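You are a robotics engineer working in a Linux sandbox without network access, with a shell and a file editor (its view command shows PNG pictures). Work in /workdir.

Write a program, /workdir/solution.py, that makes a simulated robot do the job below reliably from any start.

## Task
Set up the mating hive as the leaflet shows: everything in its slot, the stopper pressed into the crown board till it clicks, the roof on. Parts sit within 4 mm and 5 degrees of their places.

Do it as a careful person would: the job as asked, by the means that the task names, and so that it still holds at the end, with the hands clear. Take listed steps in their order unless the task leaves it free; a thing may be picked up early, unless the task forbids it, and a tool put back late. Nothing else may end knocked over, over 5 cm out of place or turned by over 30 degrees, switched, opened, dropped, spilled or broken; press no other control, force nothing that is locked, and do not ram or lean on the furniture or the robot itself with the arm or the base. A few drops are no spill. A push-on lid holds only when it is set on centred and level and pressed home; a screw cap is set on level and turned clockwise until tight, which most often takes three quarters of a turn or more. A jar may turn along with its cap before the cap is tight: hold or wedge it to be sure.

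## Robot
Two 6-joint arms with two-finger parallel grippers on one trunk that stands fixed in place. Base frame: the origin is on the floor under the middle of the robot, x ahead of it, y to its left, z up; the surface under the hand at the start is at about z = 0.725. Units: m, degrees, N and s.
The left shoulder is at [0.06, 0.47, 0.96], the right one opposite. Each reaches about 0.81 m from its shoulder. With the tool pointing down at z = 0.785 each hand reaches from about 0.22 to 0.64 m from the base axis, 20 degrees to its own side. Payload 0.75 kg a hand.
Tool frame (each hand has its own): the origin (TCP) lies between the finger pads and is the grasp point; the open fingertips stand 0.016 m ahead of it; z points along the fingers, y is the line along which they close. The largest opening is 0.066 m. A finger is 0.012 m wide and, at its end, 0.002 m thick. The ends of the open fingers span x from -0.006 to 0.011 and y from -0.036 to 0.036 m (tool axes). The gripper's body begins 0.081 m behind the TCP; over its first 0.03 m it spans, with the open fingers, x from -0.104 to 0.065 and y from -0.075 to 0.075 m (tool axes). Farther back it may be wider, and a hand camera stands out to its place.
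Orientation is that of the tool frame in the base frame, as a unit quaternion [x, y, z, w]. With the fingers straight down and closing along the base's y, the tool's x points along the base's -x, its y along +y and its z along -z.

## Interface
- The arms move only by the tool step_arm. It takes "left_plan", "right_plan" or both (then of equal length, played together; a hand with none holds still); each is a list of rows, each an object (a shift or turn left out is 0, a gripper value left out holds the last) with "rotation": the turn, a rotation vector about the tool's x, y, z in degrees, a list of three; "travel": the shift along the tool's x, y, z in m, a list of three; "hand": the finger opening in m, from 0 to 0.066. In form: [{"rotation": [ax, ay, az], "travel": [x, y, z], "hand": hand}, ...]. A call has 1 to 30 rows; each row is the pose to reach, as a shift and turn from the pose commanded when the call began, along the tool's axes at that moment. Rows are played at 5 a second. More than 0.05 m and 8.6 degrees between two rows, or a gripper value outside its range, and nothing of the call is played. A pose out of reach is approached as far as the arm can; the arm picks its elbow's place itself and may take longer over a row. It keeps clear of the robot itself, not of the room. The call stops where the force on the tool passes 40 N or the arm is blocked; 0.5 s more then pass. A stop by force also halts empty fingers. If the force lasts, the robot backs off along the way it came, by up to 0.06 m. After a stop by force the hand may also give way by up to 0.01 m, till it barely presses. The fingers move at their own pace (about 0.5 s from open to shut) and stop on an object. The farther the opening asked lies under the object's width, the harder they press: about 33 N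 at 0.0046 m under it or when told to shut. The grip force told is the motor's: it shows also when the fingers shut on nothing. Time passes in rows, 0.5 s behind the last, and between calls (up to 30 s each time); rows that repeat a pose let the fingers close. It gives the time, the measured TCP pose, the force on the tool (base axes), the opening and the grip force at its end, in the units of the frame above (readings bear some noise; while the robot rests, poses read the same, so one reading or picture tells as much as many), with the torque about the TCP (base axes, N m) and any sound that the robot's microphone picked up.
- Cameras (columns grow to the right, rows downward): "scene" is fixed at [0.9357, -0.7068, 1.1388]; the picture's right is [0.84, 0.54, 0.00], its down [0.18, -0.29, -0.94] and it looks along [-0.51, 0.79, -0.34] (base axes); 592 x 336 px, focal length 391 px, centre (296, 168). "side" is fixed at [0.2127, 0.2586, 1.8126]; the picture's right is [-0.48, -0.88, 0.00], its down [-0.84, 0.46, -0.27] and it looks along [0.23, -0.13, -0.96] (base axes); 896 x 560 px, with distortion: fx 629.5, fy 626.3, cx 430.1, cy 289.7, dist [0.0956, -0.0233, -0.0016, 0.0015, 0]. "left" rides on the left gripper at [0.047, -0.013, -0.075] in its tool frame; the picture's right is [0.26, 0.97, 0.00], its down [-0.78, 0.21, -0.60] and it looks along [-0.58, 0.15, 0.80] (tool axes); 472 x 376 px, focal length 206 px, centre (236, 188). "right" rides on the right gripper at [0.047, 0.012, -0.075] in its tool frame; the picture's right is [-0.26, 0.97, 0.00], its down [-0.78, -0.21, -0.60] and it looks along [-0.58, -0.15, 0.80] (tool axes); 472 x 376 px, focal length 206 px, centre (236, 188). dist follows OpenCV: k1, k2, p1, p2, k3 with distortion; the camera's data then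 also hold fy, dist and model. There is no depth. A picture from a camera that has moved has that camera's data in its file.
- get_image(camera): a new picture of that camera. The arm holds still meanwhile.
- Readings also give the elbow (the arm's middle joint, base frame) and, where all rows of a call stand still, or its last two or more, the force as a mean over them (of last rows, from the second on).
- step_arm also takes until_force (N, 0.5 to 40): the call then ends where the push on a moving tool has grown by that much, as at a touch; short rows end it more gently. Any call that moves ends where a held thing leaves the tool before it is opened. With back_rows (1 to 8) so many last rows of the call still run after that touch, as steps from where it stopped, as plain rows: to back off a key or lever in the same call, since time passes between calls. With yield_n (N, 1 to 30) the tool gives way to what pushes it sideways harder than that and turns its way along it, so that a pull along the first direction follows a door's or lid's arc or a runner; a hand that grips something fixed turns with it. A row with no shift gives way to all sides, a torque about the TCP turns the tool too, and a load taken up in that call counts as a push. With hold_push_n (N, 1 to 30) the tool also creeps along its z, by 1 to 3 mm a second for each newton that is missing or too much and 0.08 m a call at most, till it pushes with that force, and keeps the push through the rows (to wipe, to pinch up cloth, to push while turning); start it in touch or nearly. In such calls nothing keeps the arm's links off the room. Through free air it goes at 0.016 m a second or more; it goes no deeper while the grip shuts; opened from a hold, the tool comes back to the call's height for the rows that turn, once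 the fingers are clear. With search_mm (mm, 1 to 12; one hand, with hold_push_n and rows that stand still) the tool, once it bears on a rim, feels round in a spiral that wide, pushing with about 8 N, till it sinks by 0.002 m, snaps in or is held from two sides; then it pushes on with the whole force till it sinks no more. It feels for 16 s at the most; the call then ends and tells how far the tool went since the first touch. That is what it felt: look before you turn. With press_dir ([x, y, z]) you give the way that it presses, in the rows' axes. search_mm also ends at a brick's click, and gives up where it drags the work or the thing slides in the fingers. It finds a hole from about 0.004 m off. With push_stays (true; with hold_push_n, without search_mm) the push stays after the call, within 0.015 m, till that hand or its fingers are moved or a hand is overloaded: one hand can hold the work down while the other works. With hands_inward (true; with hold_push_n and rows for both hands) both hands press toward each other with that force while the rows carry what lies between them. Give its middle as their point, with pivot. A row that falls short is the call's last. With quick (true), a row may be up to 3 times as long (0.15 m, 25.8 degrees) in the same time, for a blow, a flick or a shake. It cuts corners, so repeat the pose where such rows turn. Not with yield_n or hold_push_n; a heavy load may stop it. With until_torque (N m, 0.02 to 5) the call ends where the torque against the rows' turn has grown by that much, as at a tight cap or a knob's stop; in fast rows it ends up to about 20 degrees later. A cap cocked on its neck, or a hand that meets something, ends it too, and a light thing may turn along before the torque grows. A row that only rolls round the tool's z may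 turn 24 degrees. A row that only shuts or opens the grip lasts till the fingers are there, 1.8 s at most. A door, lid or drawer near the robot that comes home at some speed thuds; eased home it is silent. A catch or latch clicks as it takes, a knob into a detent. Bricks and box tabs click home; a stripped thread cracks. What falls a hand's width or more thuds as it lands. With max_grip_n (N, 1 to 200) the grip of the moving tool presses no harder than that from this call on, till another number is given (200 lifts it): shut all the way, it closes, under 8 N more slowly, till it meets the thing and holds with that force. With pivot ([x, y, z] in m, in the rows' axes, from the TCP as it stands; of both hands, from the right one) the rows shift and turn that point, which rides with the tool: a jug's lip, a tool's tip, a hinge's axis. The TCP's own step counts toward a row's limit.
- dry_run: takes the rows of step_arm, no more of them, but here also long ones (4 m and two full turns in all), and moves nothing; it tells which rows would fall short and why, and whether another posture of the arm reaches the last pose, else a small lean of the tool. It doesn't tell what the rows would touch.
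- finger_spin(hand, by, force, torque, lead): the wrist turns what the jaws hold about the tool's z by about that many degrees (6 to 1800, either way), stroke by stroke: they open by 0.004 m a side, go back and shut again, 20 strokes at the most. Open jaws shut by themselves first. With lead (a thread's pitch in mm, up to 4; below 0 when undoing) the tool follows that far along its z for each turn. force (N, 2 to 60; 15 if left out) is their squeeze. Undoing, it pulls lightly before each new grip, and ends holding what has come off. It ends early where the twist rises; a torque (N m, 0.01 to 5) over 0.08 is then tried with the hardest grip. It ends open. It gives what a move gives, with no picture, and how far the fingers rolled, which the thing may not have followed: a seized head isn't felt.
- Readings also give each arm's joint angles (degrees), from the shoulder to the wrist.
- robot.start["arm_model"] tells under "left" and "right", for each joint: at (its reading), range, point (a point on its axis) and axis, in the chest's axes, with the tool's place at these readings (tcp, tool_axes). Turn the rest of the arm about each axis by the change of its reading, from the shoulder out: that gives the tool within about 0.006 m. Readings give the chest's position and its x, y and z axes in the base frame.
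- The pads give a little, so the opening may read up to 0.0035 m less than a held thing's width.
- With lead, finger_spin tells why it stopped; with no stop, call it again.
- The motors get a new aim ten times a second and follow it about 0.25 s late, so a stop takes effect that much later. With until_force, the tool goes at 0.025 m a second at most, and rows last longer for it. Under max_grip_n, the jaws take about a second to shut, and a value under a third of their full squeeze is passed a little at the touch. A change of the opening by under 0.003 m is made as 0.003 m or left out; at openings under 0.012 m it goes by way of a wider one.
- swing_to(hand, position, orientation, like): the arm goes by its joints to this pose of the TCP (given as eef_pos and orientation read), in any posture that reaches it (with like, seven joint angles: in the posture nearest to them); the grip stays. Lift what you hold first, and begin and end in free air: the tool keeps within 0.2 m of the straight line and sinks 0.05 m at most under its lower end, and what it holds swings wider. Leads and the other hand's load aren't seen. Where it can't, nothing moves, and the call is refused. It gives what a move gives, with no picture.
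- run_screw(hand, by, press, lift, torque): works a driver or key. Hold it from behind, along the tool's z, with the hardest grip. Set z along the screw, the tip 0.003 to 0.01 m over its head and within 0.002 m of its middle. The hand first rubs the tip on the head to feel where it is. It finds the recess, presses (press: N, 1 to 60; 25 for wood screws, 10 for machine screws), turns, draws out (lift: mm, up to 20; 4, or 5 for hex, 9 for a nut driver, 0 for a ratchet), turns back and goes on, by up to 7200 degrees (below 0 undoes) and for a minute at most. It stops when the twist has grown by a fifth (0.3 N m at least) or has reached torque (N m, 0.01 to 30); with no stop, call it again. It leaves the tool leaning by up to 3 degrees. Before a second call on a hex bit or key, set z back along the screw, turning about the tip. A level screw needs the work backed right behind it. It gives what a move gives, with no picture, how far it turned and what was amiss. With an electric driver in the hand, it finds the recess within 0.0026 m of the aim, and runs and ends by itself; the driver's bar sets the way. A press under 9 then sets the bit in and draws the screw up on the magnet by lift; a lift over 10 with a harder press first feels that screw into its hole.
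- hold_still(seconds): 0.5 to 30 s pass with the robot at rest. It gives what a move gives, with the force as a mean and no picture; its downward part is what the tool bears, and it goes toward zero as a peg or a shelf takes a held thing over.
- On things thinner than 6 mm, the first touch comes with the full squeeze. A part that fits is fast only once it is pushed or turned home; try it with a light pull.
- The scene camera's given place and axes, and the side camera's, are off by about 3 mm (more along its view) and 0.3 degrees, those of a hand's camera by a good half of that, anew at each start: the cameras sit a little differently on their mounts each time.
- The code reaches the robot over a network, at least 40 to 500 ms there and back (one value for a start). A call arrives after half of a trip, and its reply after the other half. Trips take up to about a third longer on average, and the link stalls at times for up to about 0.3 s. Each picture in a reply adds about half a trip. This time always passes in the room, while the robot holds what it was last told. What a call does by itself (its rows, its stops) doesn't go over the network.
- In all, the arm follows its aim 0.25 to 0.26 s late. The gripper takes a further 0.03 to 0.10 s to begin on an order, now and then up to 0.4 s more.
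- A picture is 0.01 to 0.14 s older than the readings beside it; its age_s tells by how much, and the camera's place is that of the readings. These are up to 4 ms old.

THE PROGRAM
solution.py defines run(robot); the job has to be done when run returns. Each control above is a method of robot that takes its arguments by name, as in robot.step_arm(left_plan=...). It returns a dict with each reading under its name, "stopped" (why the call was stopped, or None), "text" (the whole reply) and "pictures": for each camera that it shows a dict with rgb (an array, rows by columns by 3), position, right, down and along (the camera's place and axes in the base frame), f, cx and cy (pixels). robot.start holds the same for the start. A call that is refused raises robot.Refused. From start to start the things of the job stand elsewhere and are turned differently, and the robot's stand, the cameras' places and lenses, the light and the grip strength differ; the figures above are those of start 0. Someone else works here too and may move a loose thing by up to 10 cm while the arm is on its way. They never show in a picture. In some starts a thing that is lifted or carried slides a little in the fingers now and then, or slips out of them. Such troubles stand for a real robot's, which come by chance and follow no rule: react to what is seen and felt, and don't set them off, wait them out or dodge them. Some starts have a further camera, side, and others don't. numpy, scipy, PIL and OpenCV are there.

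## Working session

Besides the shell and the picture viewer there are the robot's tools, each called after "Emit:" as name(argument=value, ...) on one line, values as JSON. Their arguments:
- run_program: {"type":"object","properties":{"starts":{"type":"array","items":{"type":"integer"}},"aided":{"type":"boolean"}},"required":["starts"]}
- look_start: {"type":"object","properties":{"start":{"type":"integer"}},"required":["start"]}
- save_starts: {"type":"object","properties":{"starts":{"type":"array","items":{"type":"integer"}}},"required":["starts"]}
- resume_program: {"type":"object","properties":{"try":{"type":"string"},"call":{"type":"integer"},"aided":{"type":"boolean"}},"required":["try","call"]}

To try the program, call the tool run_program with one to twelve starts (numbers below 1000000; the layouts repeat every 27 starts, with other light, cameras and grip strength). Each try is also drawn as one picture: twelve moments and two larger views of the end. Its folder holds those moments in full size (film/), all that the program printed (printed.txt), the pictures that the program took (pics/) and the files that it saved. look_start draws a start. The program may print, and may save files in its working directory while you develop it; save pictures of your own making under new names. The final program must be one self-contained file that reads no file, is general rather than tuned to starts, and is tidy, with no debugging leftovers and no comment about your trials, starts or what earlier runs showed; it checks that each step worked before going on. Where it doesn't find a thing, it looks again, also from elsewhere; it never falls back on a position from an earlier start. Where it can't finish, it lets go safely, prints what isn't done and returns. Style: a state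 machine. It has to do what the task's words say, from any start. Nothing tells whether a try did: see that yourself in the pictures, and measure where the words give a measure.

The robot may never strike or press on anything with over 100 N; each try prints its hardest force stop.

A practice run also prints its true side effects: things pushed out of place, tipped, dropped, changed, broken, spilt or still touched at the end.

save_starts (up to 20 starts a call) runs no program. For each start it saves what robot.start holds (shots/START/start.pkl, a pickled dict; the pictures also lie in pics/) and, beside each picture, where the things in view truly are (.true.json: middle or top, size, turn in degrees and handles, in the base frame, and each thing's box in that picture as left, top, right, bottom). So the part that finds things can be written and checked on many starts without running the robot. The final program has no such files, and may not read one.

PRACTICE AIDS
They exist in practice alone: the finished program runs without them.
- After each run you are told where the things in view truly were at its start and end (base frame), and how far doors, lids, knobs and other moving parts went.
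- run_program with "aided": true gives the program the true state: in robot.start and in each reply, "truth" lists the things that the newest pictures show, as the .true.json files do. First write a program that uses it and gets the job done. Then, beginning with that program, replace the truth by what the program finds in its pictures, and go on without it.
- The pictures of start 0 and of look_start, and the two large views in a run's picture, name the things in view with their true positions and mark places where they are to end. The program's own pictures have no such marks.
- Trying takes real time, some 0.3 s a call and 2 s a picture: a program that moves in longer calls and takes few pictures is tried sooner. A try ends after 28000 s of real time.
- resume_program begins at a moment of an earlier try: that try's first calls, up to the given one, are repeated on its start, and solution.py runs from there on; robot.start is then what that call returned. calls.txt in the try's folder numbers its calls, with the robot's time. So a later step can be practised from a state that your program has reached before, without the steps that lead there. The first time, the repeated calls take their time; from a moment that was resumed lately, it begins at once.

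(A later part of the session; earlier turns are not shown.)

```bash
cd /workdir/dev; cat src/g_plan.py
```

```text
# ------------------------------------------------------------------ planning

Plan = namedtuple("Plan", "cost arm grip")
RISE = 100
ANYTHING = Boxes.of([(0, 1000, -700, 700, 700, 870)])
FAR_SIDE = Boxes.of([(800, 1000, -1000, 1000, 700, 1050)])


def strain(arm, poses, limit=4):
    """A cost for coming near the arm's limits at any of the poses along the third axis from the end."""
    least = leeway(arm.shoulder, poses).min(-1)
    return np.where(least < limit, np.inf, (np.maximum(20 - least, 0) / 10) ** 2)


def squeeze(gaps):
    """A cost for narrow gaps."""
    return np.where(gaps < 0.8 * MM, np.inf, (np.maximum(0.007 - gaps, 0) / 0.004) ** 2)


def between(a, b, degrees=4.0):
    """Joint angles from just after a to b."""
    n = int(np.abs(b - a).max() / degrees) + 1
    return a + (b - a) * np.linspace(0, 1, n + 1)[1:, None]


def sliding(A, B):
    """Poses on the table from just after A to B."""
    angle, way = step_between(A, B)[5], (B - A)[:3, 3]
    n = int(max(abs(angle) / 0.05, np.linalg.norm(way) / 0.008)) + 1
    shares = np.arange(1, n + 1)[:, None] / n
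    return list(step_poses(np.c_[A[:3, 3] + shares * way, (math.atan2(A[1, 0], A[0, 0]) + shares * angle) * Z]))


class Planner:
    def __init__(self, arms, hive, things, rng):
        self.arms, self.hive, self.things, self.rng = arms, hive, things, rng
        self.searching, self.shunned, self.ground = False, Counter(), None

    def other(self, arm):
        return self.arms[arm is self.arms[0]]

    def room(self, *without, table=True):
        """The boxes of the furniture and of all known things but those that ride on the given ones."""
        room = TRUNK + FAR_SIDE + TABLE_TOP if table else TRUNK + FAR_SIDE
        if self.searching:
            room += ANYTHING
        for thing in self.things:
            if thing.known and not any(thing.rides_on(w) for w in without):
                room += thing.boxes()
        return room

    def route(self, arm, goal):
        """Joint angles that lead to the goal clear of everything, or None."""
        room, hand = self.room(arm) + self.other(arm).boxes(), arm.hand()

        def measure(path):
            frames = links(arm.shoulder, path)
            return np.minimum(hand.gaps(frames[:, 6], room), FOREARM_BOX.gaps(frames[:, 2], room)), frames[:, 6]

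        end_gaps, ends = measure(np.array([arm.q, goal]))
        if end_gaps[1] < 0.002:
            return None

        def free(a, b):
            gaps, poses = measure(between(a, b, 1.5))
            away = np.linalg.norm(poses[:, None, :3, 3] - ends[:, :3, 3], axis=2)
            return np.all(gaps >= np.minimum((end_gaps - 0.003 + 0.25 * away).min(1), 0.03))

        vias = np.array([pose(unit((arm.shoulder - T[:3, 3]) * (1, 1, 0)) * inward + Z * up) @ T
                         for T in ends for up in (0.05, 0.11, 0.18) for inward in (0, 0.07)])
        nodes = np.vstack([arm.q, goal, arm.home, joints_for(arm.shoulder, vias)[leeway(arm.shoulder, vias) > 0]])
        for _ in range(3):
            chain = shortest_chain(nodes, free)
            if chain:
                return [nodes[k] for k in chain]
            more = nodes[self.rng.integers(len(nodes), size=60)] + self.rng.normal(size=(60, 6)) * (15, 12, 15, 20, 15, 30)
            more = np.clip(more, JOINT_LOW, JOINT_HIGH)
            nodes = np.vstack([nodes, more[measure(more)[0] > 0.035][:15]])
        return None

    def lookouts(self, arm, focus, room, distances, tilts, more=()):
        """Tool poses in free air from which the camera looks at a point."""
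        ways = np.array([rz(a) @ ry(tilt) @ DOWN for a in range(0, 360, 15) for tilt in tilts])
        offsets = np.array([shift(z=-d) @ rz(roll) @ rx(-20) for d in distances for roll in range(0, 360, 45)])
        tools = (pose(focus) @ ways[:, None] @ offsets @ inv(arm.camera.T)).reshape(-1, 4, 4)
        tools = np.array([*more, *self.rng.permutation(tools[leeway(arm.shoulder, tools) > 8])[:500]]).reshape(-1, 4, 4)
        forearms = links(arm.shoulder, joints_for(arm.shoulder, tools))[:, 2]
        return tools[np.minimum(gripper(WIDE).gaps(tools, room), FOREARM_BOX.gaps(forearms, room)) > 0.035][:200]

    def fresh_view(self, focus, pictures):
        """An empty hand and its pose for looking at a point from near, and from elsewhere than in the pictures."""
        options = []
        for arm in (arm for arm in self.arms if not arm.load):
            room = self.room() + self.other(arm).boxes() if self.other(arm).load else self.room()
            for tool in self.lookouts(arm, focus, room, (250, 300, 360, 440), (10, 20, 30, 40)):
                eye = (tool @ arm.camera.T)[:3, 3]
                apart = min([0.16] + [np.linalg.norm(eye - p.camera.world[:3, 3]) for p in pictures])
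                hidden = room.hide(eye[None], focus + CORNERS[1::2] * (0.04, 0.04, 0.01)).mean()
                effort = np.abs(joints_for(arm.shoulder, tool) - arm.q).max() / 4000
                options.append((np.linalg.norm(eye - focus) / 2 - apart + hidden / 4 + effort, arm, tool))
        return min(options, key=lambda option: option[0])[1:] if options else (None, None)

    def viewpoint(self, arm, targets, focus, room):
        """The tool pose from which the camera best measures the targets, given as (shape, pose)."""
        tools = self.lookouts(arm, focus, room, (160, 210, 270, 350), (12, 27, 42, 57), [arm.T])
        if not len(tools):
            return None
        q = joints_for(arm.shoulder, tools)
        cost = 0.15 * (np.abs(q - arm.q).max(1) > 1) + 0.002 * np.abs(q - arm.q).max(1)
        for shape, T in targets:
            near = np.argsort(np.linalg.norm(apply(T, shape.points) - focus, axis=1) * self.rng.uniform(0.3, 1, len(shape.points)))
            some = self.rng.permutation(near[:max(70, len(near) // 2)])[:70]
            points, along = apply(T, shape.points[some]), shape.ways[some] @ T[:3, :3].T
            cost += [self.vagueness(arm, tool, points, along, focus, room) for tool in tools]
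        return tools[np.argmin(cost)]

    @staticmethod
    def vagueness(arm, tool, points, along, focus, room):
        """The logarithm of the error left after seeing these edge points from a tool pose."""
        camera = tool @ arm.camera.T
        local, eye = apply(inv(camera), points), camera[:3, 3]
        seen = (np.abs(local[:, :2]) < local[:, 2:] * (1.05, 0.82)).all(1)
        seen &= ~room.hide(eye[None], points) & ~OPEN_FINGERS.hide(arm.camera.T[None, :3, 3], apply(inv(tool), points))
        ray = points[seen] - eye
        normal = np.cross(unit(ray), along[seen]) / np.linalg.norm(ray, axis=1, keepdims=True)
        J = np.c_[normal, np.cross(points[seen] - focus, normal) / 0.06]
        return 0.5 * math.log(np.trace(np.linalg.inv(J.T @ J + 0.5 * np.eye(6))))

    def pick_costs(self, thing, grips, rise=RISE):
        """For each arm and grip, the cost of taking the thing from where it is."""
        poses = thing.world @ np.array([g.T for g in grips])
        way = np.stack([poses, poses @ shift(z=-BACK_OFF), shift(z=rise) @ poses], 1)
        cost = np.array([strain(arm, way) for arm in self.arms]) + [g.cost for g in grips]
        cost += [[self.shunned[arm, id(g)] for g in grips] for arm in self.arms]
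        within = np.flatnonzero(np.isfinite(cost).any(0))
        if len(within):
            cost[:, within] += squeeze(grip_gaps([grips[k] for k in within], thing.world, self.room(thing)))
        return cost

    def place_costs(self, part, hives, room=None):
        """For each hive pose, arm, goal and grip, the cost of seating the part."""
        final = np.flatnonzero([g.final for g in part.grips])
        grips = [part.grips[k] for k in final]
        poses = np.array(part.goals)[:, None] @ np.array([g.T for g in grips])
        way = hives[:, None, None, None] @ np.stack([poses, poses @ shift(z=-BACK_OFF), part.stops[0] @ poses], 2)
        room = HIVE.solid if room is None else HIVE.solid + room.moved(inv(hives[0]))
        cost = np.array([squeeze(grip_gaps(grips, goal, room, True) + 0.002) for goal in part.goals])
        out = np.full((len(hives), 2, len(part.goals), len(part.grips)), np.inf, np.float32)
        out[..., final] = np.stack([strain(arm, way) + cost for arm in self.arms], 1)
        return out

    def plan(self, part):
        """The cheapest way to take a part: for seating it directly, from the other hand, or after setting it aside."""
        pick = self.pick_costs(part, part.grips)
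        place = self.place_costs(part, self.hive.world[None], self.room(part, self.hive))[0].min(1)
        cost = np.minimum(pick + place, pick + ASIDE_COST + min(place.min(), HOPELESS))
        for k in np.argsort(pick, axis=None)[:12]:
            a, g = np.unravel_index(k, pick.shape)
            if pick[a, g] + HANDOVER_COST + place[1 - a].min() < cost.min():
                passing = self.handover(self.arms[a], part, part.grips[g], place[1 - a])
                cost[a, g] = min(cost[a, g], pick[a, g] + HANDOVER_COST + passing[0])
        a, g = np.unravel_index(cost.argmin(), cost.shape)
        return Plan(cost[a, g], self.arms[a], part.grips[g])

    def handover(self, giver, part, held, place):
        """The cost, the other hand's grip and the part's pose for passing a held part on."""
        cost = place + [g.cost for g in part.grips]
        for g in np.argsort(cost)[:min(40, np.isfinite(cost).sum())]:
            if both_fit(held, part.grips[g]):
                meeting = self.meeting(giver, held.T, part.grips[g].T)
                if meeting is not None:
                    return cost[g], part.grips[g], meeting
        return np.inf, None, None

    def goal_for(self, arm, part, width):
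        """The goal at which the arm can seat the part as it holds it now, or None."""
        grip, room = Grip(inv(part.T), width, WIDE, 0, True), self.room(part, self.hive).moved(inv(self.hive.world)) + HIVE.solid
        tools = np.array(part.goals) @ grip.T
        way = self.hive.world @ np.stack([tools, tools @ shift(z=-BACK_OFF), part.stops[0] @ tools], 1)
        cost = strain(arm, way, -1) + [squeeze(grip_gaps([grip], goal, room, True)[0] + 0.005) for goal in part.goals]
        return part.goals[cost.argmin()] if np.isfinite(cost.min()) else None

    def aside(self, arm, part, width):
        """A free spot to lay the held part on, from which it is cheap to take it again, or None."""
        held, room, rest = part.T, self.room(part), part.rests[0]
        rest = pose(-Z * apply(rest, part.shape.hull)[:, 2].min()) @ rest
        spots = step_poses(self.rng.uniform((0.3, -0.52, TABLE, 0, 0, -math.pi), (0.58, 0.52, TABLE, 0, 0, math.pi), (2500, 6))) @ rest
        spots = spots[self.on_table(part.shape, spots, 0.01)]
        tools = spots @ inv(held)
        cost = strain(arm, np.stack([tools, tools @ shift(z=-BACK_OFF), shift(z=60) @ tools], 1))
        spots, tools, cost = (x[np.isfinite(cost)] for x in (spots, tools, cost))
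        cost += squeeze(gripper(min(width + 2 * RELEASE, WIDE)).gaps(tools, room, 0.008) + 0.002)
        gaps = part.shape.solid.gaps(spots, self.room(part, table=False), 0.09)
        cost += np.where(gaps < 0.02, np.inf, (0.09 - gaps) * 30)
        options = []
        for k in np.argsort(cost)[:min(60, np.isfinite(cost).sum()):4]:
            part.parent, part.T = None, spots[k]
            options.append((cost[k] + self.plan(part).cost, k))
        part.parent, part.T = arm, held
        return spots[min(options)[1]] if options else None

    def meeting(self, giver, held, taken):
        """A pose of a part in the air at which both arms reach their grips on it, or None."""
        taker, room = self.other(giver), self.room(giver)
        poses = step_poses(np.c_[np.random.default_rng(0).uniform((0.3, -0.06, 0.93), (0.46, 0.06, 1.08), (3000, 3)), np.zeros((3000, 3))])
        poses[:, :3, :3] = Rotation.random(3000, random_state=0).as_matrix()
        back = np.array([EYE, shift(z=-2 * BACK_OFF)])
        least = np.minimum(leeway(giver.shoulder, poses[:, None] @ held @ back), leeway(taker.shoulder, poses[:, None] @ taken @ back)).min(1)
        for k in np.argsort(-least)[:min(20, (least > 10).sum())]:
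            one, two = (arm.boxes(joints_for(arm.shoulder, poses[k] @ T)) for arm, T in ((giver, held), (taker, taken)))
            elbows = Boxes(one.poses[-2:], one.halves[-2:]), Boxes(two.poses[-2:], two.halves[-2:])
            if min(one.gaps(EYE, room + elbows[1]), two.gaps(EYE, room + elbows[0])) > 0.035:
                return poses[k]
        return None

    def on_table(self, shape, poses, overhang):
        """Whether the shape, at each pose, keeps to the part of the table that the things were found on."""
        sides = ConvexHull(self.ground).equations
        return (apply(poses, shape.hull)[..., :2] @ sides[:, :2].T + sides[:, 2]).max((1, 2)) < overhang

    def drag(self, goal, vias):
        """The cheapest way to slide the hive to a pose: cost, arm, grip and the hive's poses."""
        hive, room = self.hive, self.room(self.hive)
        start, poses, others = hive.world, np.array([g.T for g in hive.grips]), self.room(self.hive, table=False)
        ends = self.pick_costs(hive, hive.grips, 0) + squeeze(grip_gaps(hive.grips, goal, room))
        ends += [strain(arm, goal @ poses[:, None] @ shift(z=-2 * BACK_OFF)[None]) for arm in self.arms]
        options, least = [], min(0.008, HIVE_BLOCK.gaps(start, others)[0] - 0.002)
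        for via in (start, *vias) if np.isfinite(ends.min()) else ():
            way = np.array([*sliding(start, via), *sliding(via, goal)])
            if len(options) < 12 and HIVE_BLOCK.gaps(way, others, 0.01).min() > least:
                cost = ends + [strain(arm, way @ poses[:, None]) for arm in self.arms] + len(way) / 25
                options += [(cost[a, g], a, g, way) for a, g in zip(*np.nonzero(np.isfinite(cost)))]
        for cost, a, g, way in sorted(options, key=lambda option: option[0]):
            arm, grip = self.arms[a], hive.grips[g]
            steady = np.abs(np.diff(joints_for(arm.shoulder, way @ grip.T), axis=0)).max() < 45
            if steady and gripper(grip.width).gaps(way @ grip.T, room).min() > 0.008:
                return cost, arm, grip, way
        return np.inf, None, None, None

    def effort(self, parts, bound=np.inf):
        """The cost of seating the parts in turn, with the hive where it is thought to be."""
        total = 0
        for part in parts:
            total += min(self.plan(part).cost, 5 * HOPELESS if part is parts[0] else HOPELESS)
            part.known = False
            if total > bound:
                break
        for part in parts:
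            part.known = True
        return total

    def station(self, parts):
        """A better place for the hive to take the parts, as drag gives it, or None."""
        hive, start, room = self.hive, self.hive.T, self.room(self.hive, table=False)
        least, choice = self.effort(parts) - MOVING_COST, None
        spots = step_poses(self.rng.uniform((0.28, -0.25, TABLE, 0, 0, -math.pi), (0.55, 0.25, TABLE, 0, 0, math.pi), (12000, 6)))
        spots = spots[self.on_table(HIVE, spots, 0.03)]
        spots = spots[HIVE_BLOCK.gaps(spots, room, 0.02) > 0.014][:900]
        vias = [T for T in sorted(spots, key=lambda T: len(sliding(start, T)))[:200:4]
                if HIVE_BLOCK.gaps(np.array(sliding(start, T)), room, 0.01)[1:].min() > 0.006]
        guess = np.linalg.norm(spots[:, :3, 3] - start[:3, 3], axis=1) * 4
        hive.known = False
        for part in parts:
            cap = 5 * HOPELESS if part is parts[0] else HOPELESS
            if part.shape is not STOPPER:
                guess += np.minimum(self.rough_costs(part, spots, part is parts[0]), cap)
            part.known = False
        for thing in (hive, *parts):
            thing.known = True
        tried = []
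        for k in np.argsort(guess):
            if guess[k] > least or len(tried) >= 14:
                break
            if any(np.abs(apply(spots[k], HIVE.hull) - apply(T, HIVE.hull)).max() < 0.025 for T in tried):
                continue
            drag = self.drag(spots[k], vias)
            if drag[0] < least:
                tried.append(spots[k])
                hive.T = spots[k]
                cost = drag[0] + self.effort(parts, least - drag[0])
                hive.T = start
                if cost < least:
                    least, choice = cost, drag
        return choice

    def rough_costs(self, part, spots, thorough):
        """A quick guess at the cost of a part for each of many poses of the hive."""
        pick = self.pick_costs(part, part.grips)
        final = np.flatnonzero([g.final for g in part.grips])
        place = self.place_costs(part, spots).min(2)
        taken = np.tile(pick.min(1), (len(spots), 1))
        for a, costs in enumerate(pick if thorough else ()):
            taken[:, a] = np.inf
            for g in np.argsort(costs)[:40:4]:
                hand = gripper(part.grips[g].opening).moved(part.world @ part.grips[g].T)
                taken[:, a] = np.minimum(taken[:, a], costs[g] + squeeze(HIVE_BLOCK.gaps(spots, hand, 0.01)))
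        direct = (pick[:, final] + place[:, :, final]).min((1, 2))
        passed = (taken + place.min(2)[:, ::-1]).min(1) + HANDOVER_COST
        return np.min([direct, passed, taken.min(1) + ASIDE_COST + np.minimum(place.min((1, 2)), HOPELESS)], 0)


HANDOVER_COST, ASIDE_COST, MOVING_COST, HOPELESS = 6, 14, 3, 14
HIVE_BLOCK = Boxes.of([(-119, 119, -66, 66, 0, 118), (PORCH - 36, PORCH + 36, -88, -66, 0, 44)])
OPEN_FINGERS = Boxes(gripper(WIDE).poses[:-len(PALM.poses)], gripper(WIDE).halves[:-len(PALM.poses)])


def both_fit(one, two):
    """Whether one hand can come into its grip, and the other leave its own, without their touching."""
    return all(grip_gaps([a], EYE, gripper(b.width).moved(b.T))[0] > 0.002 for a, b in ((one, two), (two, one)))


def shortest_chain(nodes, free):
    """The shortest way from the first node to the second along free edges, which are tried lazily."""
    length = np.linalg.norm((nodes[:, None] - nodes) * (1, 1, 1, 0.4, 0.5, 0.2), axis=2) + 5
    tried = set()
    while True:
        cost, before = dijkstra(length, indices=0, return_predecessors=True)
        if np.isinf(cost[1]):
            return None
        chain = [1]
        while chain[0]:
            chain.insert(0, before[chain[0]])
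        for a, b in zip(chain, chain[1:]):
            if (a, b) not in tried and not free(nodes[a], nodes[b]):
                length[a, b] = length[b, a] = np.inf
                break
            tried.add((a, b))
        else:
            return chain
```

```bash
cd /workdir/dev; cat src/e_arm.py
```

```text
# ------------------------------------------------------------------ the arms

class Trouble(Exception):
    """A step did not work out."""


# Degrees by which each joint rests off its command: by weight (SAG) and, against its last
# motion, by friction (DRAG). Columns: constant, then per metre of lever of elbow, wrist, hand.
SAG = np.array([(0, 0, 0, 0), (0.164, 1.54, -0.06, 1.535), (-0.103, 0, 0.51, 1.2),
                (0, 0, 0, 6.04), (0.047, 0, 0, 1.77), (0, 0, 0, 0)])
DRAG = np.array([(0.15, 0, 0, 0), (0.052, 0.39, 0.06, 1.285), (0.27, 0, 0.07, 0.425),
                 (0.13, 0, 0, 0), (0.153, 0, 0, 0.43), (0.13, 0, 0, 0)])
HAND_MASS = 0.5
WIDE = 0.066
TIP = shift(3.5, 0, 16)
FINGERTIPS = np.array([(0, 0.03, 0.01), (0, -0.03, 0.01), (0, 0, -0.02)])


class Sight(Node):
    """A hand's camera as it stood at given joint readings."""

    def __init__(self, arm):
        self.arm, self.read, self.basis_of, self.cached = arm, arm.read, (None, None), None

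    @property
    def world(self):
        arm = self.arm
        if self.basis_of[0] is not arm.error or self.basis_of[1] is not arm.camera.T:
            self.basis_of = arm.error, arm.camera.T
            self.cached = links(arm.shoulder, self.read + arm.error)[-1] @ arm.camera.T
        return self.cached

    def sway(self, size):
        arm, M = self.arm, np.zeros((6, size))
        M[:, arm.slot] = adjoint(inv(arm.camera.T)) @ jacobian(arm.shoulder, self.read + arm.error)
        M[:, arm.camera.slot] = np.eye(6)
        return M


class Arm(Node):
    """An arm's tool frame. Its uncertain quantities are the errors of the joint readings."""

    def __init__(self, side, robot, belief, call):
        super().__init__(side)
        self.belief, self.call = belief, call
        self.mirror = 1 if side == "left" else -1
        self.signs = np.array([-self.mirror, 1, 1, -self.mirror, 1, -self.mirror])
        self.shoulder = np.array([0.06, 0.47 * self.mirror, 0.96])
        self.home = np.array([-15.0 * self.mirror, -15, 100, 0, 90, 0])
        self.error, self.read, self.way, self.bias = np.zeros(6), None, np.ones(6), np.zeros((2, 6))
        self.load, self.mass, self.opening = None, 0, WIDE
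        belief.reset(self, np.diag(np.radians([1.2, 1.2, 1.2, 3, 2.2, 3])))
        self.sense(robot.start)
        self.aim, self.aim_is_exact = self.T, False
        self.camera = Node(side + " camera", inv(self.T) @ camera_pose(robot.start["pictures"][side]), self)
        belief.reset(self.camera, spread(1.3, 1.3, 2.5, 0.2, 0.2, 0.2))

    @property
    def q(self):
        return self.read + self.error

    def state(self):
        return self.error

    def nudge(self, state, step):
        self.error = state + np.degrees(step)
        self.T = links(self.shoulder, self.q)[-1]

    def basis(self):
        return jacobian(self.shoulder, self.q)

    def sense(self, reply):
        """Takes the readings in; the tool's pose refines the rounded joint angles."""
        q = np.delete(reply[self.name + "_joint angles"], 2) * self.signs
        told = pose(reply[self.name + "_eef_pos"], Rotation.from_quat(reply[self.name + "_orientation"]).as_matrix())
        weight = 1 / np.array([5e-5] * 3 + [6e-4] * 3)
        A = np.vstack([jacobian(self.shoulder, q) * weight[:, None], np.eye(6) / 5e-4])
        off = np.r_[step_between(links(self.shoulder, q)[-1], told) * weight, np.zeros(6)]
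        q = q + np.degrees(np.linalg.lstsq(A, off, rcond=None)[0])
        if self.read is not None:
            moved = np.abs(q - self.read)
            self.belief.loosen(self, np.diag(np.radians(0.013 * np.sqrt(moved + moved.mean()))))
        self.read, self.width = q, reply[self.name + "_width"]
        self.force = np.array(reply[self.name + "_ft_force"])
        self.nudge(self.error, np.zeros(6))

    def hand(self):
        """The boxes of the gripper and of what it holds, in the tool frame."""
        boxes = gripper(self.width)
        return boxes + self.load.shape.solid.moved(self.load.T) if self.load else boxes

    def boxes(self, q=None):
        frames = links(self.shoulder, self.q if q is None else q)
        return gripper(self.width).moved(frames[6]) + FOREARM_BOX.moved(frames[2]) + UPPER_ARM_BOX.moved(frames[1])

    def droop(self, path, ways, push=0):
        """How far the joints will rest off their commands along a path, the fingertips pushing down with so many N."""
        frames = links(self.shoulder, path)
        origins, axes = frames[:, :6, :3, 3], (frames[:, :6, :3, :3] @ JOINT_AXES[:, :, None])[..., 0]

        def lever(frame, point):
            return (np.cross(apply(frames[:, frame], [point]) - origins, (0, 0, -1)) * axes).sum(2)

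        hand = lever(6, (0, 0, -0.1)) - push / (9.81 * HAND_MASS) * lever(6, TIP[:3, 3])
        if self.load:
            hand += self.mass / HAND_MASS * lever(6, apply(self.load.T, self.load.shape.middle))
        levers = np.stack([lever(2, (0, 0, 0)), lever(4, (0, 0, 0)), hand], 2)
        drag = DRAG[:, 0] + np.abs((levers * DRAG[:, 1:]).sum(2))
        return SAG[:, 0] + (levers * SAG[:, 1:]).sum(2) - ways * drag + np.where(ways > 0, *self.bias)

    def follow(self, path, learn=0.0):
        """Plays joint angles, one set a row, making up for sag and friction."""
        ways, turning = [], self.q
        for q in path:
            onward = (q - turning) * self.way
            self.way = np.where(onward < -0.02, -self.way, self.way)
            turning = np.where((onward > 0) | (onward < -0.02), q, turning)
            ways.append(self.way)
        path, ways = np.vstack([self.q, path, path[-1]]), np.array([ways[0], *ways, ways[-1]])
        reply = self.play(links(self.shoulder, path - self.error - self.droop(path, ways))[:, -1])
        miss = np.clip(self.q - path[-1], -1.5, 1.5)
        self.bias += learn * miss * np.minimum(0.5 + np.abs(miss), 1) * np.where([self.way > 0, self.way < 0], 1, 0.5)
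        return reply

    def play(self, poses):
        rows = []
        for A, B in zip([self.aim, *poses], poses):
            step = step_between(A, B)
            n = int(max(np.linalg.norm(step[:3]) / 0.046, np.linalg.norm(step[3:]) / 0.14)) + 1
            rows += [A @ step_pose(step * (k + 1) / n) for k in range(n)]
        for chunk in np.array_split(rows, math.ceil(len(rows) / 28)):
            steps = [step_between(self.aim, T) for T in chunk]
            plan = [{"travel": s[:3].tolist(), "rotation": np.degrees(s[3:]).tolist()} for s in steps]
            reply = self.call("step_arm", **{self.name + "_plan": plan})
            self.aim = chunk[-1]
            if reply["stopped"]:
                self.lose_aim()
                raise Trouble(f"the {self.name} arm was stopped: {reply['stopped']}")
        return reply

    def bear_down(self, T, push):
        """With the tool held up near a pose, makes the fingertips push straight down."""
        q = joints_for(self.shoulder, T[None])
        goal = links(self.shoulder, q - self.error - self.droop(q, 0 * q, push))[0, -1]
        self.play(self.aim @ step_poses(np.outer((0.3, 0.6, 0.85, 1, 1, 1), step_between(self.aim, goal))))

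    def lose_aim(self):
        """After a stop the commanded pose can only be guessed."""
        self.aim_is_exact = False
        self.aim = links(self.shoulder, self.read - self.droop(self.q[None], 0 * self.way[None])[0])[-1]

    def travel(self, chain):
        """Goes by straight lines in joint space through free air."""
        if not self.aim_is_exact:
            q = self.read - self.droop(self.q[None], 0 * self.way[None])[0]
            T = links(self.shoulder, q)[-1]
            self.call("swing_to", hand=self.name, position=T[:3, 3].tolist(),
                      orientation=Rotation.from_matrix(T[:3, :3]).as_quat().tolist(),
                      like=np.insert(q * self.signs, 2, 0).tolist())
            self.aim, self.aim_is_exact = T, True
        path = []
        for a, b in zip(chain, chain[1:]):
            n = int(np.abs((b - a) / (3.5, 3.5, 5, 7, 6, 9)).max()) + 3
            path += list(a + (b - a) * (1 - np.cos(np.linspace(0.6, math.pi, n)))[:, None] / 2)
        self.follow(np.array(path), learn=0.3)

    def glide(self, goal, pace=0.012, learn=0.5):
        """Moves the tool along a straight line, easing off at the end."""
        step = step_between(self.T, goal)
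        n = int(max(np.linalg.norm(step[:3]) / pace, np.linalg.norm(step[3:]) / 0.08) + 2.5)
        share = 1 - (1 - np.arange(1, n + 1) / n) ** 1.7
        poses = self.T @ step_poses(step * share[:, None])
        if leeway(self.shoulder, poses).min() < min(-2, leeway(self.shoulder, self.T) - 1):
            raise Trouble(f"the {self.name} arm cannot reach there")
        return self.follow(joints_for(self.shoulder, poses), learn)

    def miss(self, goal, points=FINGERTIPS):
        """How far the worst of some points on the tool is off its goal; height counts little."""
        return np.linalg.norm((apply(self.T, points) - apply(goal, points)) * (1, 1, 0.35), axis=1).max()

    def settle(self, goal, within=0.8 * MM, points=FINGERTIPS):
        for _ in range(4):
            if self.miss(goal, points) > within:
                self.glide(goal)

    def grip(self, opening):
        if abs(opening - self.opening) > MM:
            self.opening = opening
            self.call("step_arm", **{self.name + "_plan": [{"hand": float(opening)}] * 3})

    def open(self):
        self.grip(WIDE)

    def hold(self, thing):
        self.load, self.mass, self.held_width = thing, thing.mass, self.width

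    def has_lost_load(self):
        return self.load is not None and self.width < 0.4 * self.held_width

    def picture(self, other):
        picture = Picture(self.call("get_image", camera=self.name)["pictures"][self.name], Sight(self))
        picture.cover(apply(self.T, finger_hulls(self.width)), 3)
        picture.cover(apply(other.T, finger_hulls(other.width)), 3)
        picture.cover(other.boxes().corners()[-6:], 2)
        return picture
```

```bash
cd /workdir/dev; cat src/f_parts.py
```

```text
# ------------------------------------------------------------------ grips and places

Grip = namedtuple("Grip", "T width opening cost final")
RELEASE = 5 * MM
PAD = shift(3, 0, 6)
BACK_OFF = 40
HALF_TURN = (EYE, rz(180))
SEEN = 0.24


def pinches(point, across, width, slack, tilts=range(-60, 61, 10), cost=0.0, final=True, toward=(0, 0, -1)):
    """Grips that pinch a point (mm) across a direction, each tilted about that direction."""
    return [Grip(pose(np.array(point) * MM, np.c_[np.cross(y, toward), y, toward]) @ ry(tilt) @ inv(PAD),
                 width * MM, (width + slack) * MM, cost + (tilt / 45) ** 2, final)
            for y in (unit(across), -unit(across)) for tilt in tilts]


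def grip_gaps(grips, at, room, leaving=False, far=0.008):
    """The least gap to the room of the gripper on its way into, or out of, each grip of a thing at a pose."""
    poses = np.array([g.T for g in grips])
    openings = np.array([g.width + RELEASE - 2 * MM if leaving else g.opening for g in grips])
    way = np.array([shift(z=-back) for back in (0, BACK_OFF / 2, BACK_OFF)])
    gaps = np.zeros(len(grips))
    for opening in set(openings):
        same = openings == opening
        gaps[same] = gripper(opening).gaps(at @ poses[same, None] @ way, room, far).reshape(-1, len(way)).min(1)
    return gaps


class Thing(Node):
    """A thing on the table. turns: poses of it with much the same outline. rests: the ways it lies."""

    def __init__(self, name, shape, turns=(EYE,), rests=(EYE,), grips=(), mass=0.0):
        super().__init__(name)
        self.shape, self.turns, self.rests, self.mass = shape, turns, rests, mass
        self.known = self.handled = False
        self.grips = [g for g, gap in zip(grips, grip_gaps(grips, EYE, shape.solid)) if gap > 0.2 * MM] if grips else []

    def boxes(self):
        return self.shape.solid.moved(self.world)

    def centre(self):
        return apply(self.world, self.shape.middle)

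    def doubt(self, size=1.0):
        """How the thing may have moved: in the fingers, in its slot, or about on the table."""
        if isinstance(self.parent, Arm):
            return self.at_pads(spread(1.5, 0.1, 1.5, 0.1, 2.5, 0.1)) * size
        about = adjoint(pose(self.shape.middle, self.T[:3, :3].T))
        if self.parent is not None:
            return about @ spread(1, 1, 0.6, 0.5, 0.5, 0.6) * size
        return about @ (spread(2, 2, 0, 0, 0, 1.5) if self.lies_flat() else spread(1.5, 1.5, 1, 1.2, 1.2, 1.5)) * size

    def least_share(self):
        """The share of its edges that has to show. Cork hardly stands out against the crown board."""
        if self.parent is None:
            return SEEN
        return 0 if self.shape is STOPPER else SEEN / 2 if isinstance(self.parent, Arm) else SEEN

    def at_pads(self, doubt):
        return adjoint(inv(self.T) @ PAD) @ doubt

    def lies_flat(self):
        level = any(self.T[2, :3] @ rest[2, :3] > 0.9999 for rest in self.rests)
        return level and self.shape is not SLIDE and abs(apply(self.T, self.shape.hull)[:, 2].min() - TABLE) < 0.3 * MM


class Part(Thing):
    """A thing that goes into the hive. goals: its right poses there. stops: where it is lined up
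    on its way in, as shifts from the goal along the hive's axes."""

    def __init__(self, name, shape, place, alike, stops, **more):
        super().__init__(name, shape, **more)
        self.goals = [shift(*place) @ T for T in alike]
        self.stops = [shift(*stop) for stop in stops]
        self.placed = False
        showing = apply(self.goals[0], shape.hull)[:, 2] > 0.095
        self.marks = shape.hull[showing] if showing.any() else shape.hull

    def off(self, T, goal):
        """How far the corners that show in the hive are from their places."""
        if self.shape is STOPPER:
            return apply(T, self.shape.middle[None]) - apply(goal, self.shape.middle[None])
        return apply(T, self.marks) - apply(goal, self.marks)


def above(*heights):
    return [(0, 0, h) for h in heights]


X, Y, Z = np.eye(3)


def make_slide():
    middle = shift(0, 1.7, 28)
    turns = [middle @ ry(a) @ rz(b) @ inv(middle) for a in (0, 90, 180, 270) for b in (0, 180)]
    grips = pinches((0, -11, 48), X, 16, 11, range(-30, 31, 10), toward=unit((0, 1, -1)))
    for height, skew, roll in product((18, 28, 38, 48), (0, -11, 11, -22, 22), (0, -12, 12)):
        R = (ry(skew) @ rz(roll))[:3, :3]
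        cost = ((height - 33) / 15) ** 2 + (skew / 12) ** 2 + (roll / 9) ** 2
        width = (50 + 0.2 * abs(skew)) / R[0, 0]
        grips += pinches((0, 2.5, height), R @ X, width, 66 - width, range(-84, 85, 12), cost, False, toward=R @ -Y)
    for (y, z, length, lean), x in product(((1.7, 28, 56, 0), (-2.1, 30.6, 60, 26)), (0, -5, 5)):
        R = rx(lean)[:3, :3]
        grips += pinches((x, y, z), R @ Z, length, 66 - length, range(-56, 57, 8), 3 + lean / 10, False, toward=R @ -Y)
    return Part("entrance slide", SLIDE, (PORCH, -70.4, 12), [EYE],
                [(0, -25, 60), (0, -4, 37), *above(35, 28.5, 0)],
                turns=turns, rests=(rx(64), rx(-90)), grips=grips, mass=0.015)


def make_parts():
    """The parts in the leaflet's order."""
    excluder = Part("queen excluder", EXCLUDER, (46, 0, 12), HALF_TURN, above(125, 109, 102.5, 96.5, 0), mass=0.03, rests=(ry(90),),
                    grips=[g for y in (-20, 0, 20) for g in pinches((0, y, 85), X, 4, 18, cost=abs(y) / 30)])
    feeder = Part("fondant feeder", FEEDER, (79.5, 0, 12), HALF_TURN, above(125, 109, 102.5, 96.5, 91, 84.5, 0), mass=0.15,
                  grips=pinches((0, 0, 85), Y, 8, 24) + pinches((0, 0, 90), Y, 8, 24, cost=0.5))
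    bar = [g for y in (-20, 0, 20) for g in pinches((0, y, 85), X, 18, 14, cost=abs(y) / 30)]
    frames = [Part(f"comb frame {k + 1}", FRAME, (x, 0, 23), HALF_TURN, above(112, 19, 12.5, 6.5, 0), grips=bar, mass=0.04)
              for k, x in enumerate(np.take(FRAME_SLOTS, (2, 3, 1, 0)))]
    handles = [g for x in (-1, 1) for g in pinches((51 * x, 0, 18), Y, 17, 20) + pinches((67.5 * x, 0, 18), X, 55, 11, cost=1)]
    crown = Part("crown board", CROWN, (0, 0, 112), HALF_TURN, above(35, 9, 0), grips=handles, mass=0.09)
    around = [rz(a) for a in range(0, 360, 30)]
    stopper = Part("stopper", STOPPER, (0, 0, 112), around, above(35, 10, 2), mass=0.005,
                   grips=[g for T in around[:6] for g in pinches((0, 0, 19), T[:3, 0], 26, 20, range(-45, 46, 15))])
    roof = Part("hive roof", ROOF, (0, 0, 104), HALF_TURN, above(51, 19, 0), grips=pinches((0, 0, 58), Y, 20, 20), mass=0.2)
    return [make_slide(), excluder, feeder, *frames, crown, stopper, roof]


def make_hive():
    walls = [g for y in (-59, 59) for g in pinches((0, y, 80), Y, 14, 24, range(-45, 46, 15))]
    return Thing("mating hive", HIVE, HALF_TURN, grips=walls, mass=0.65)
```

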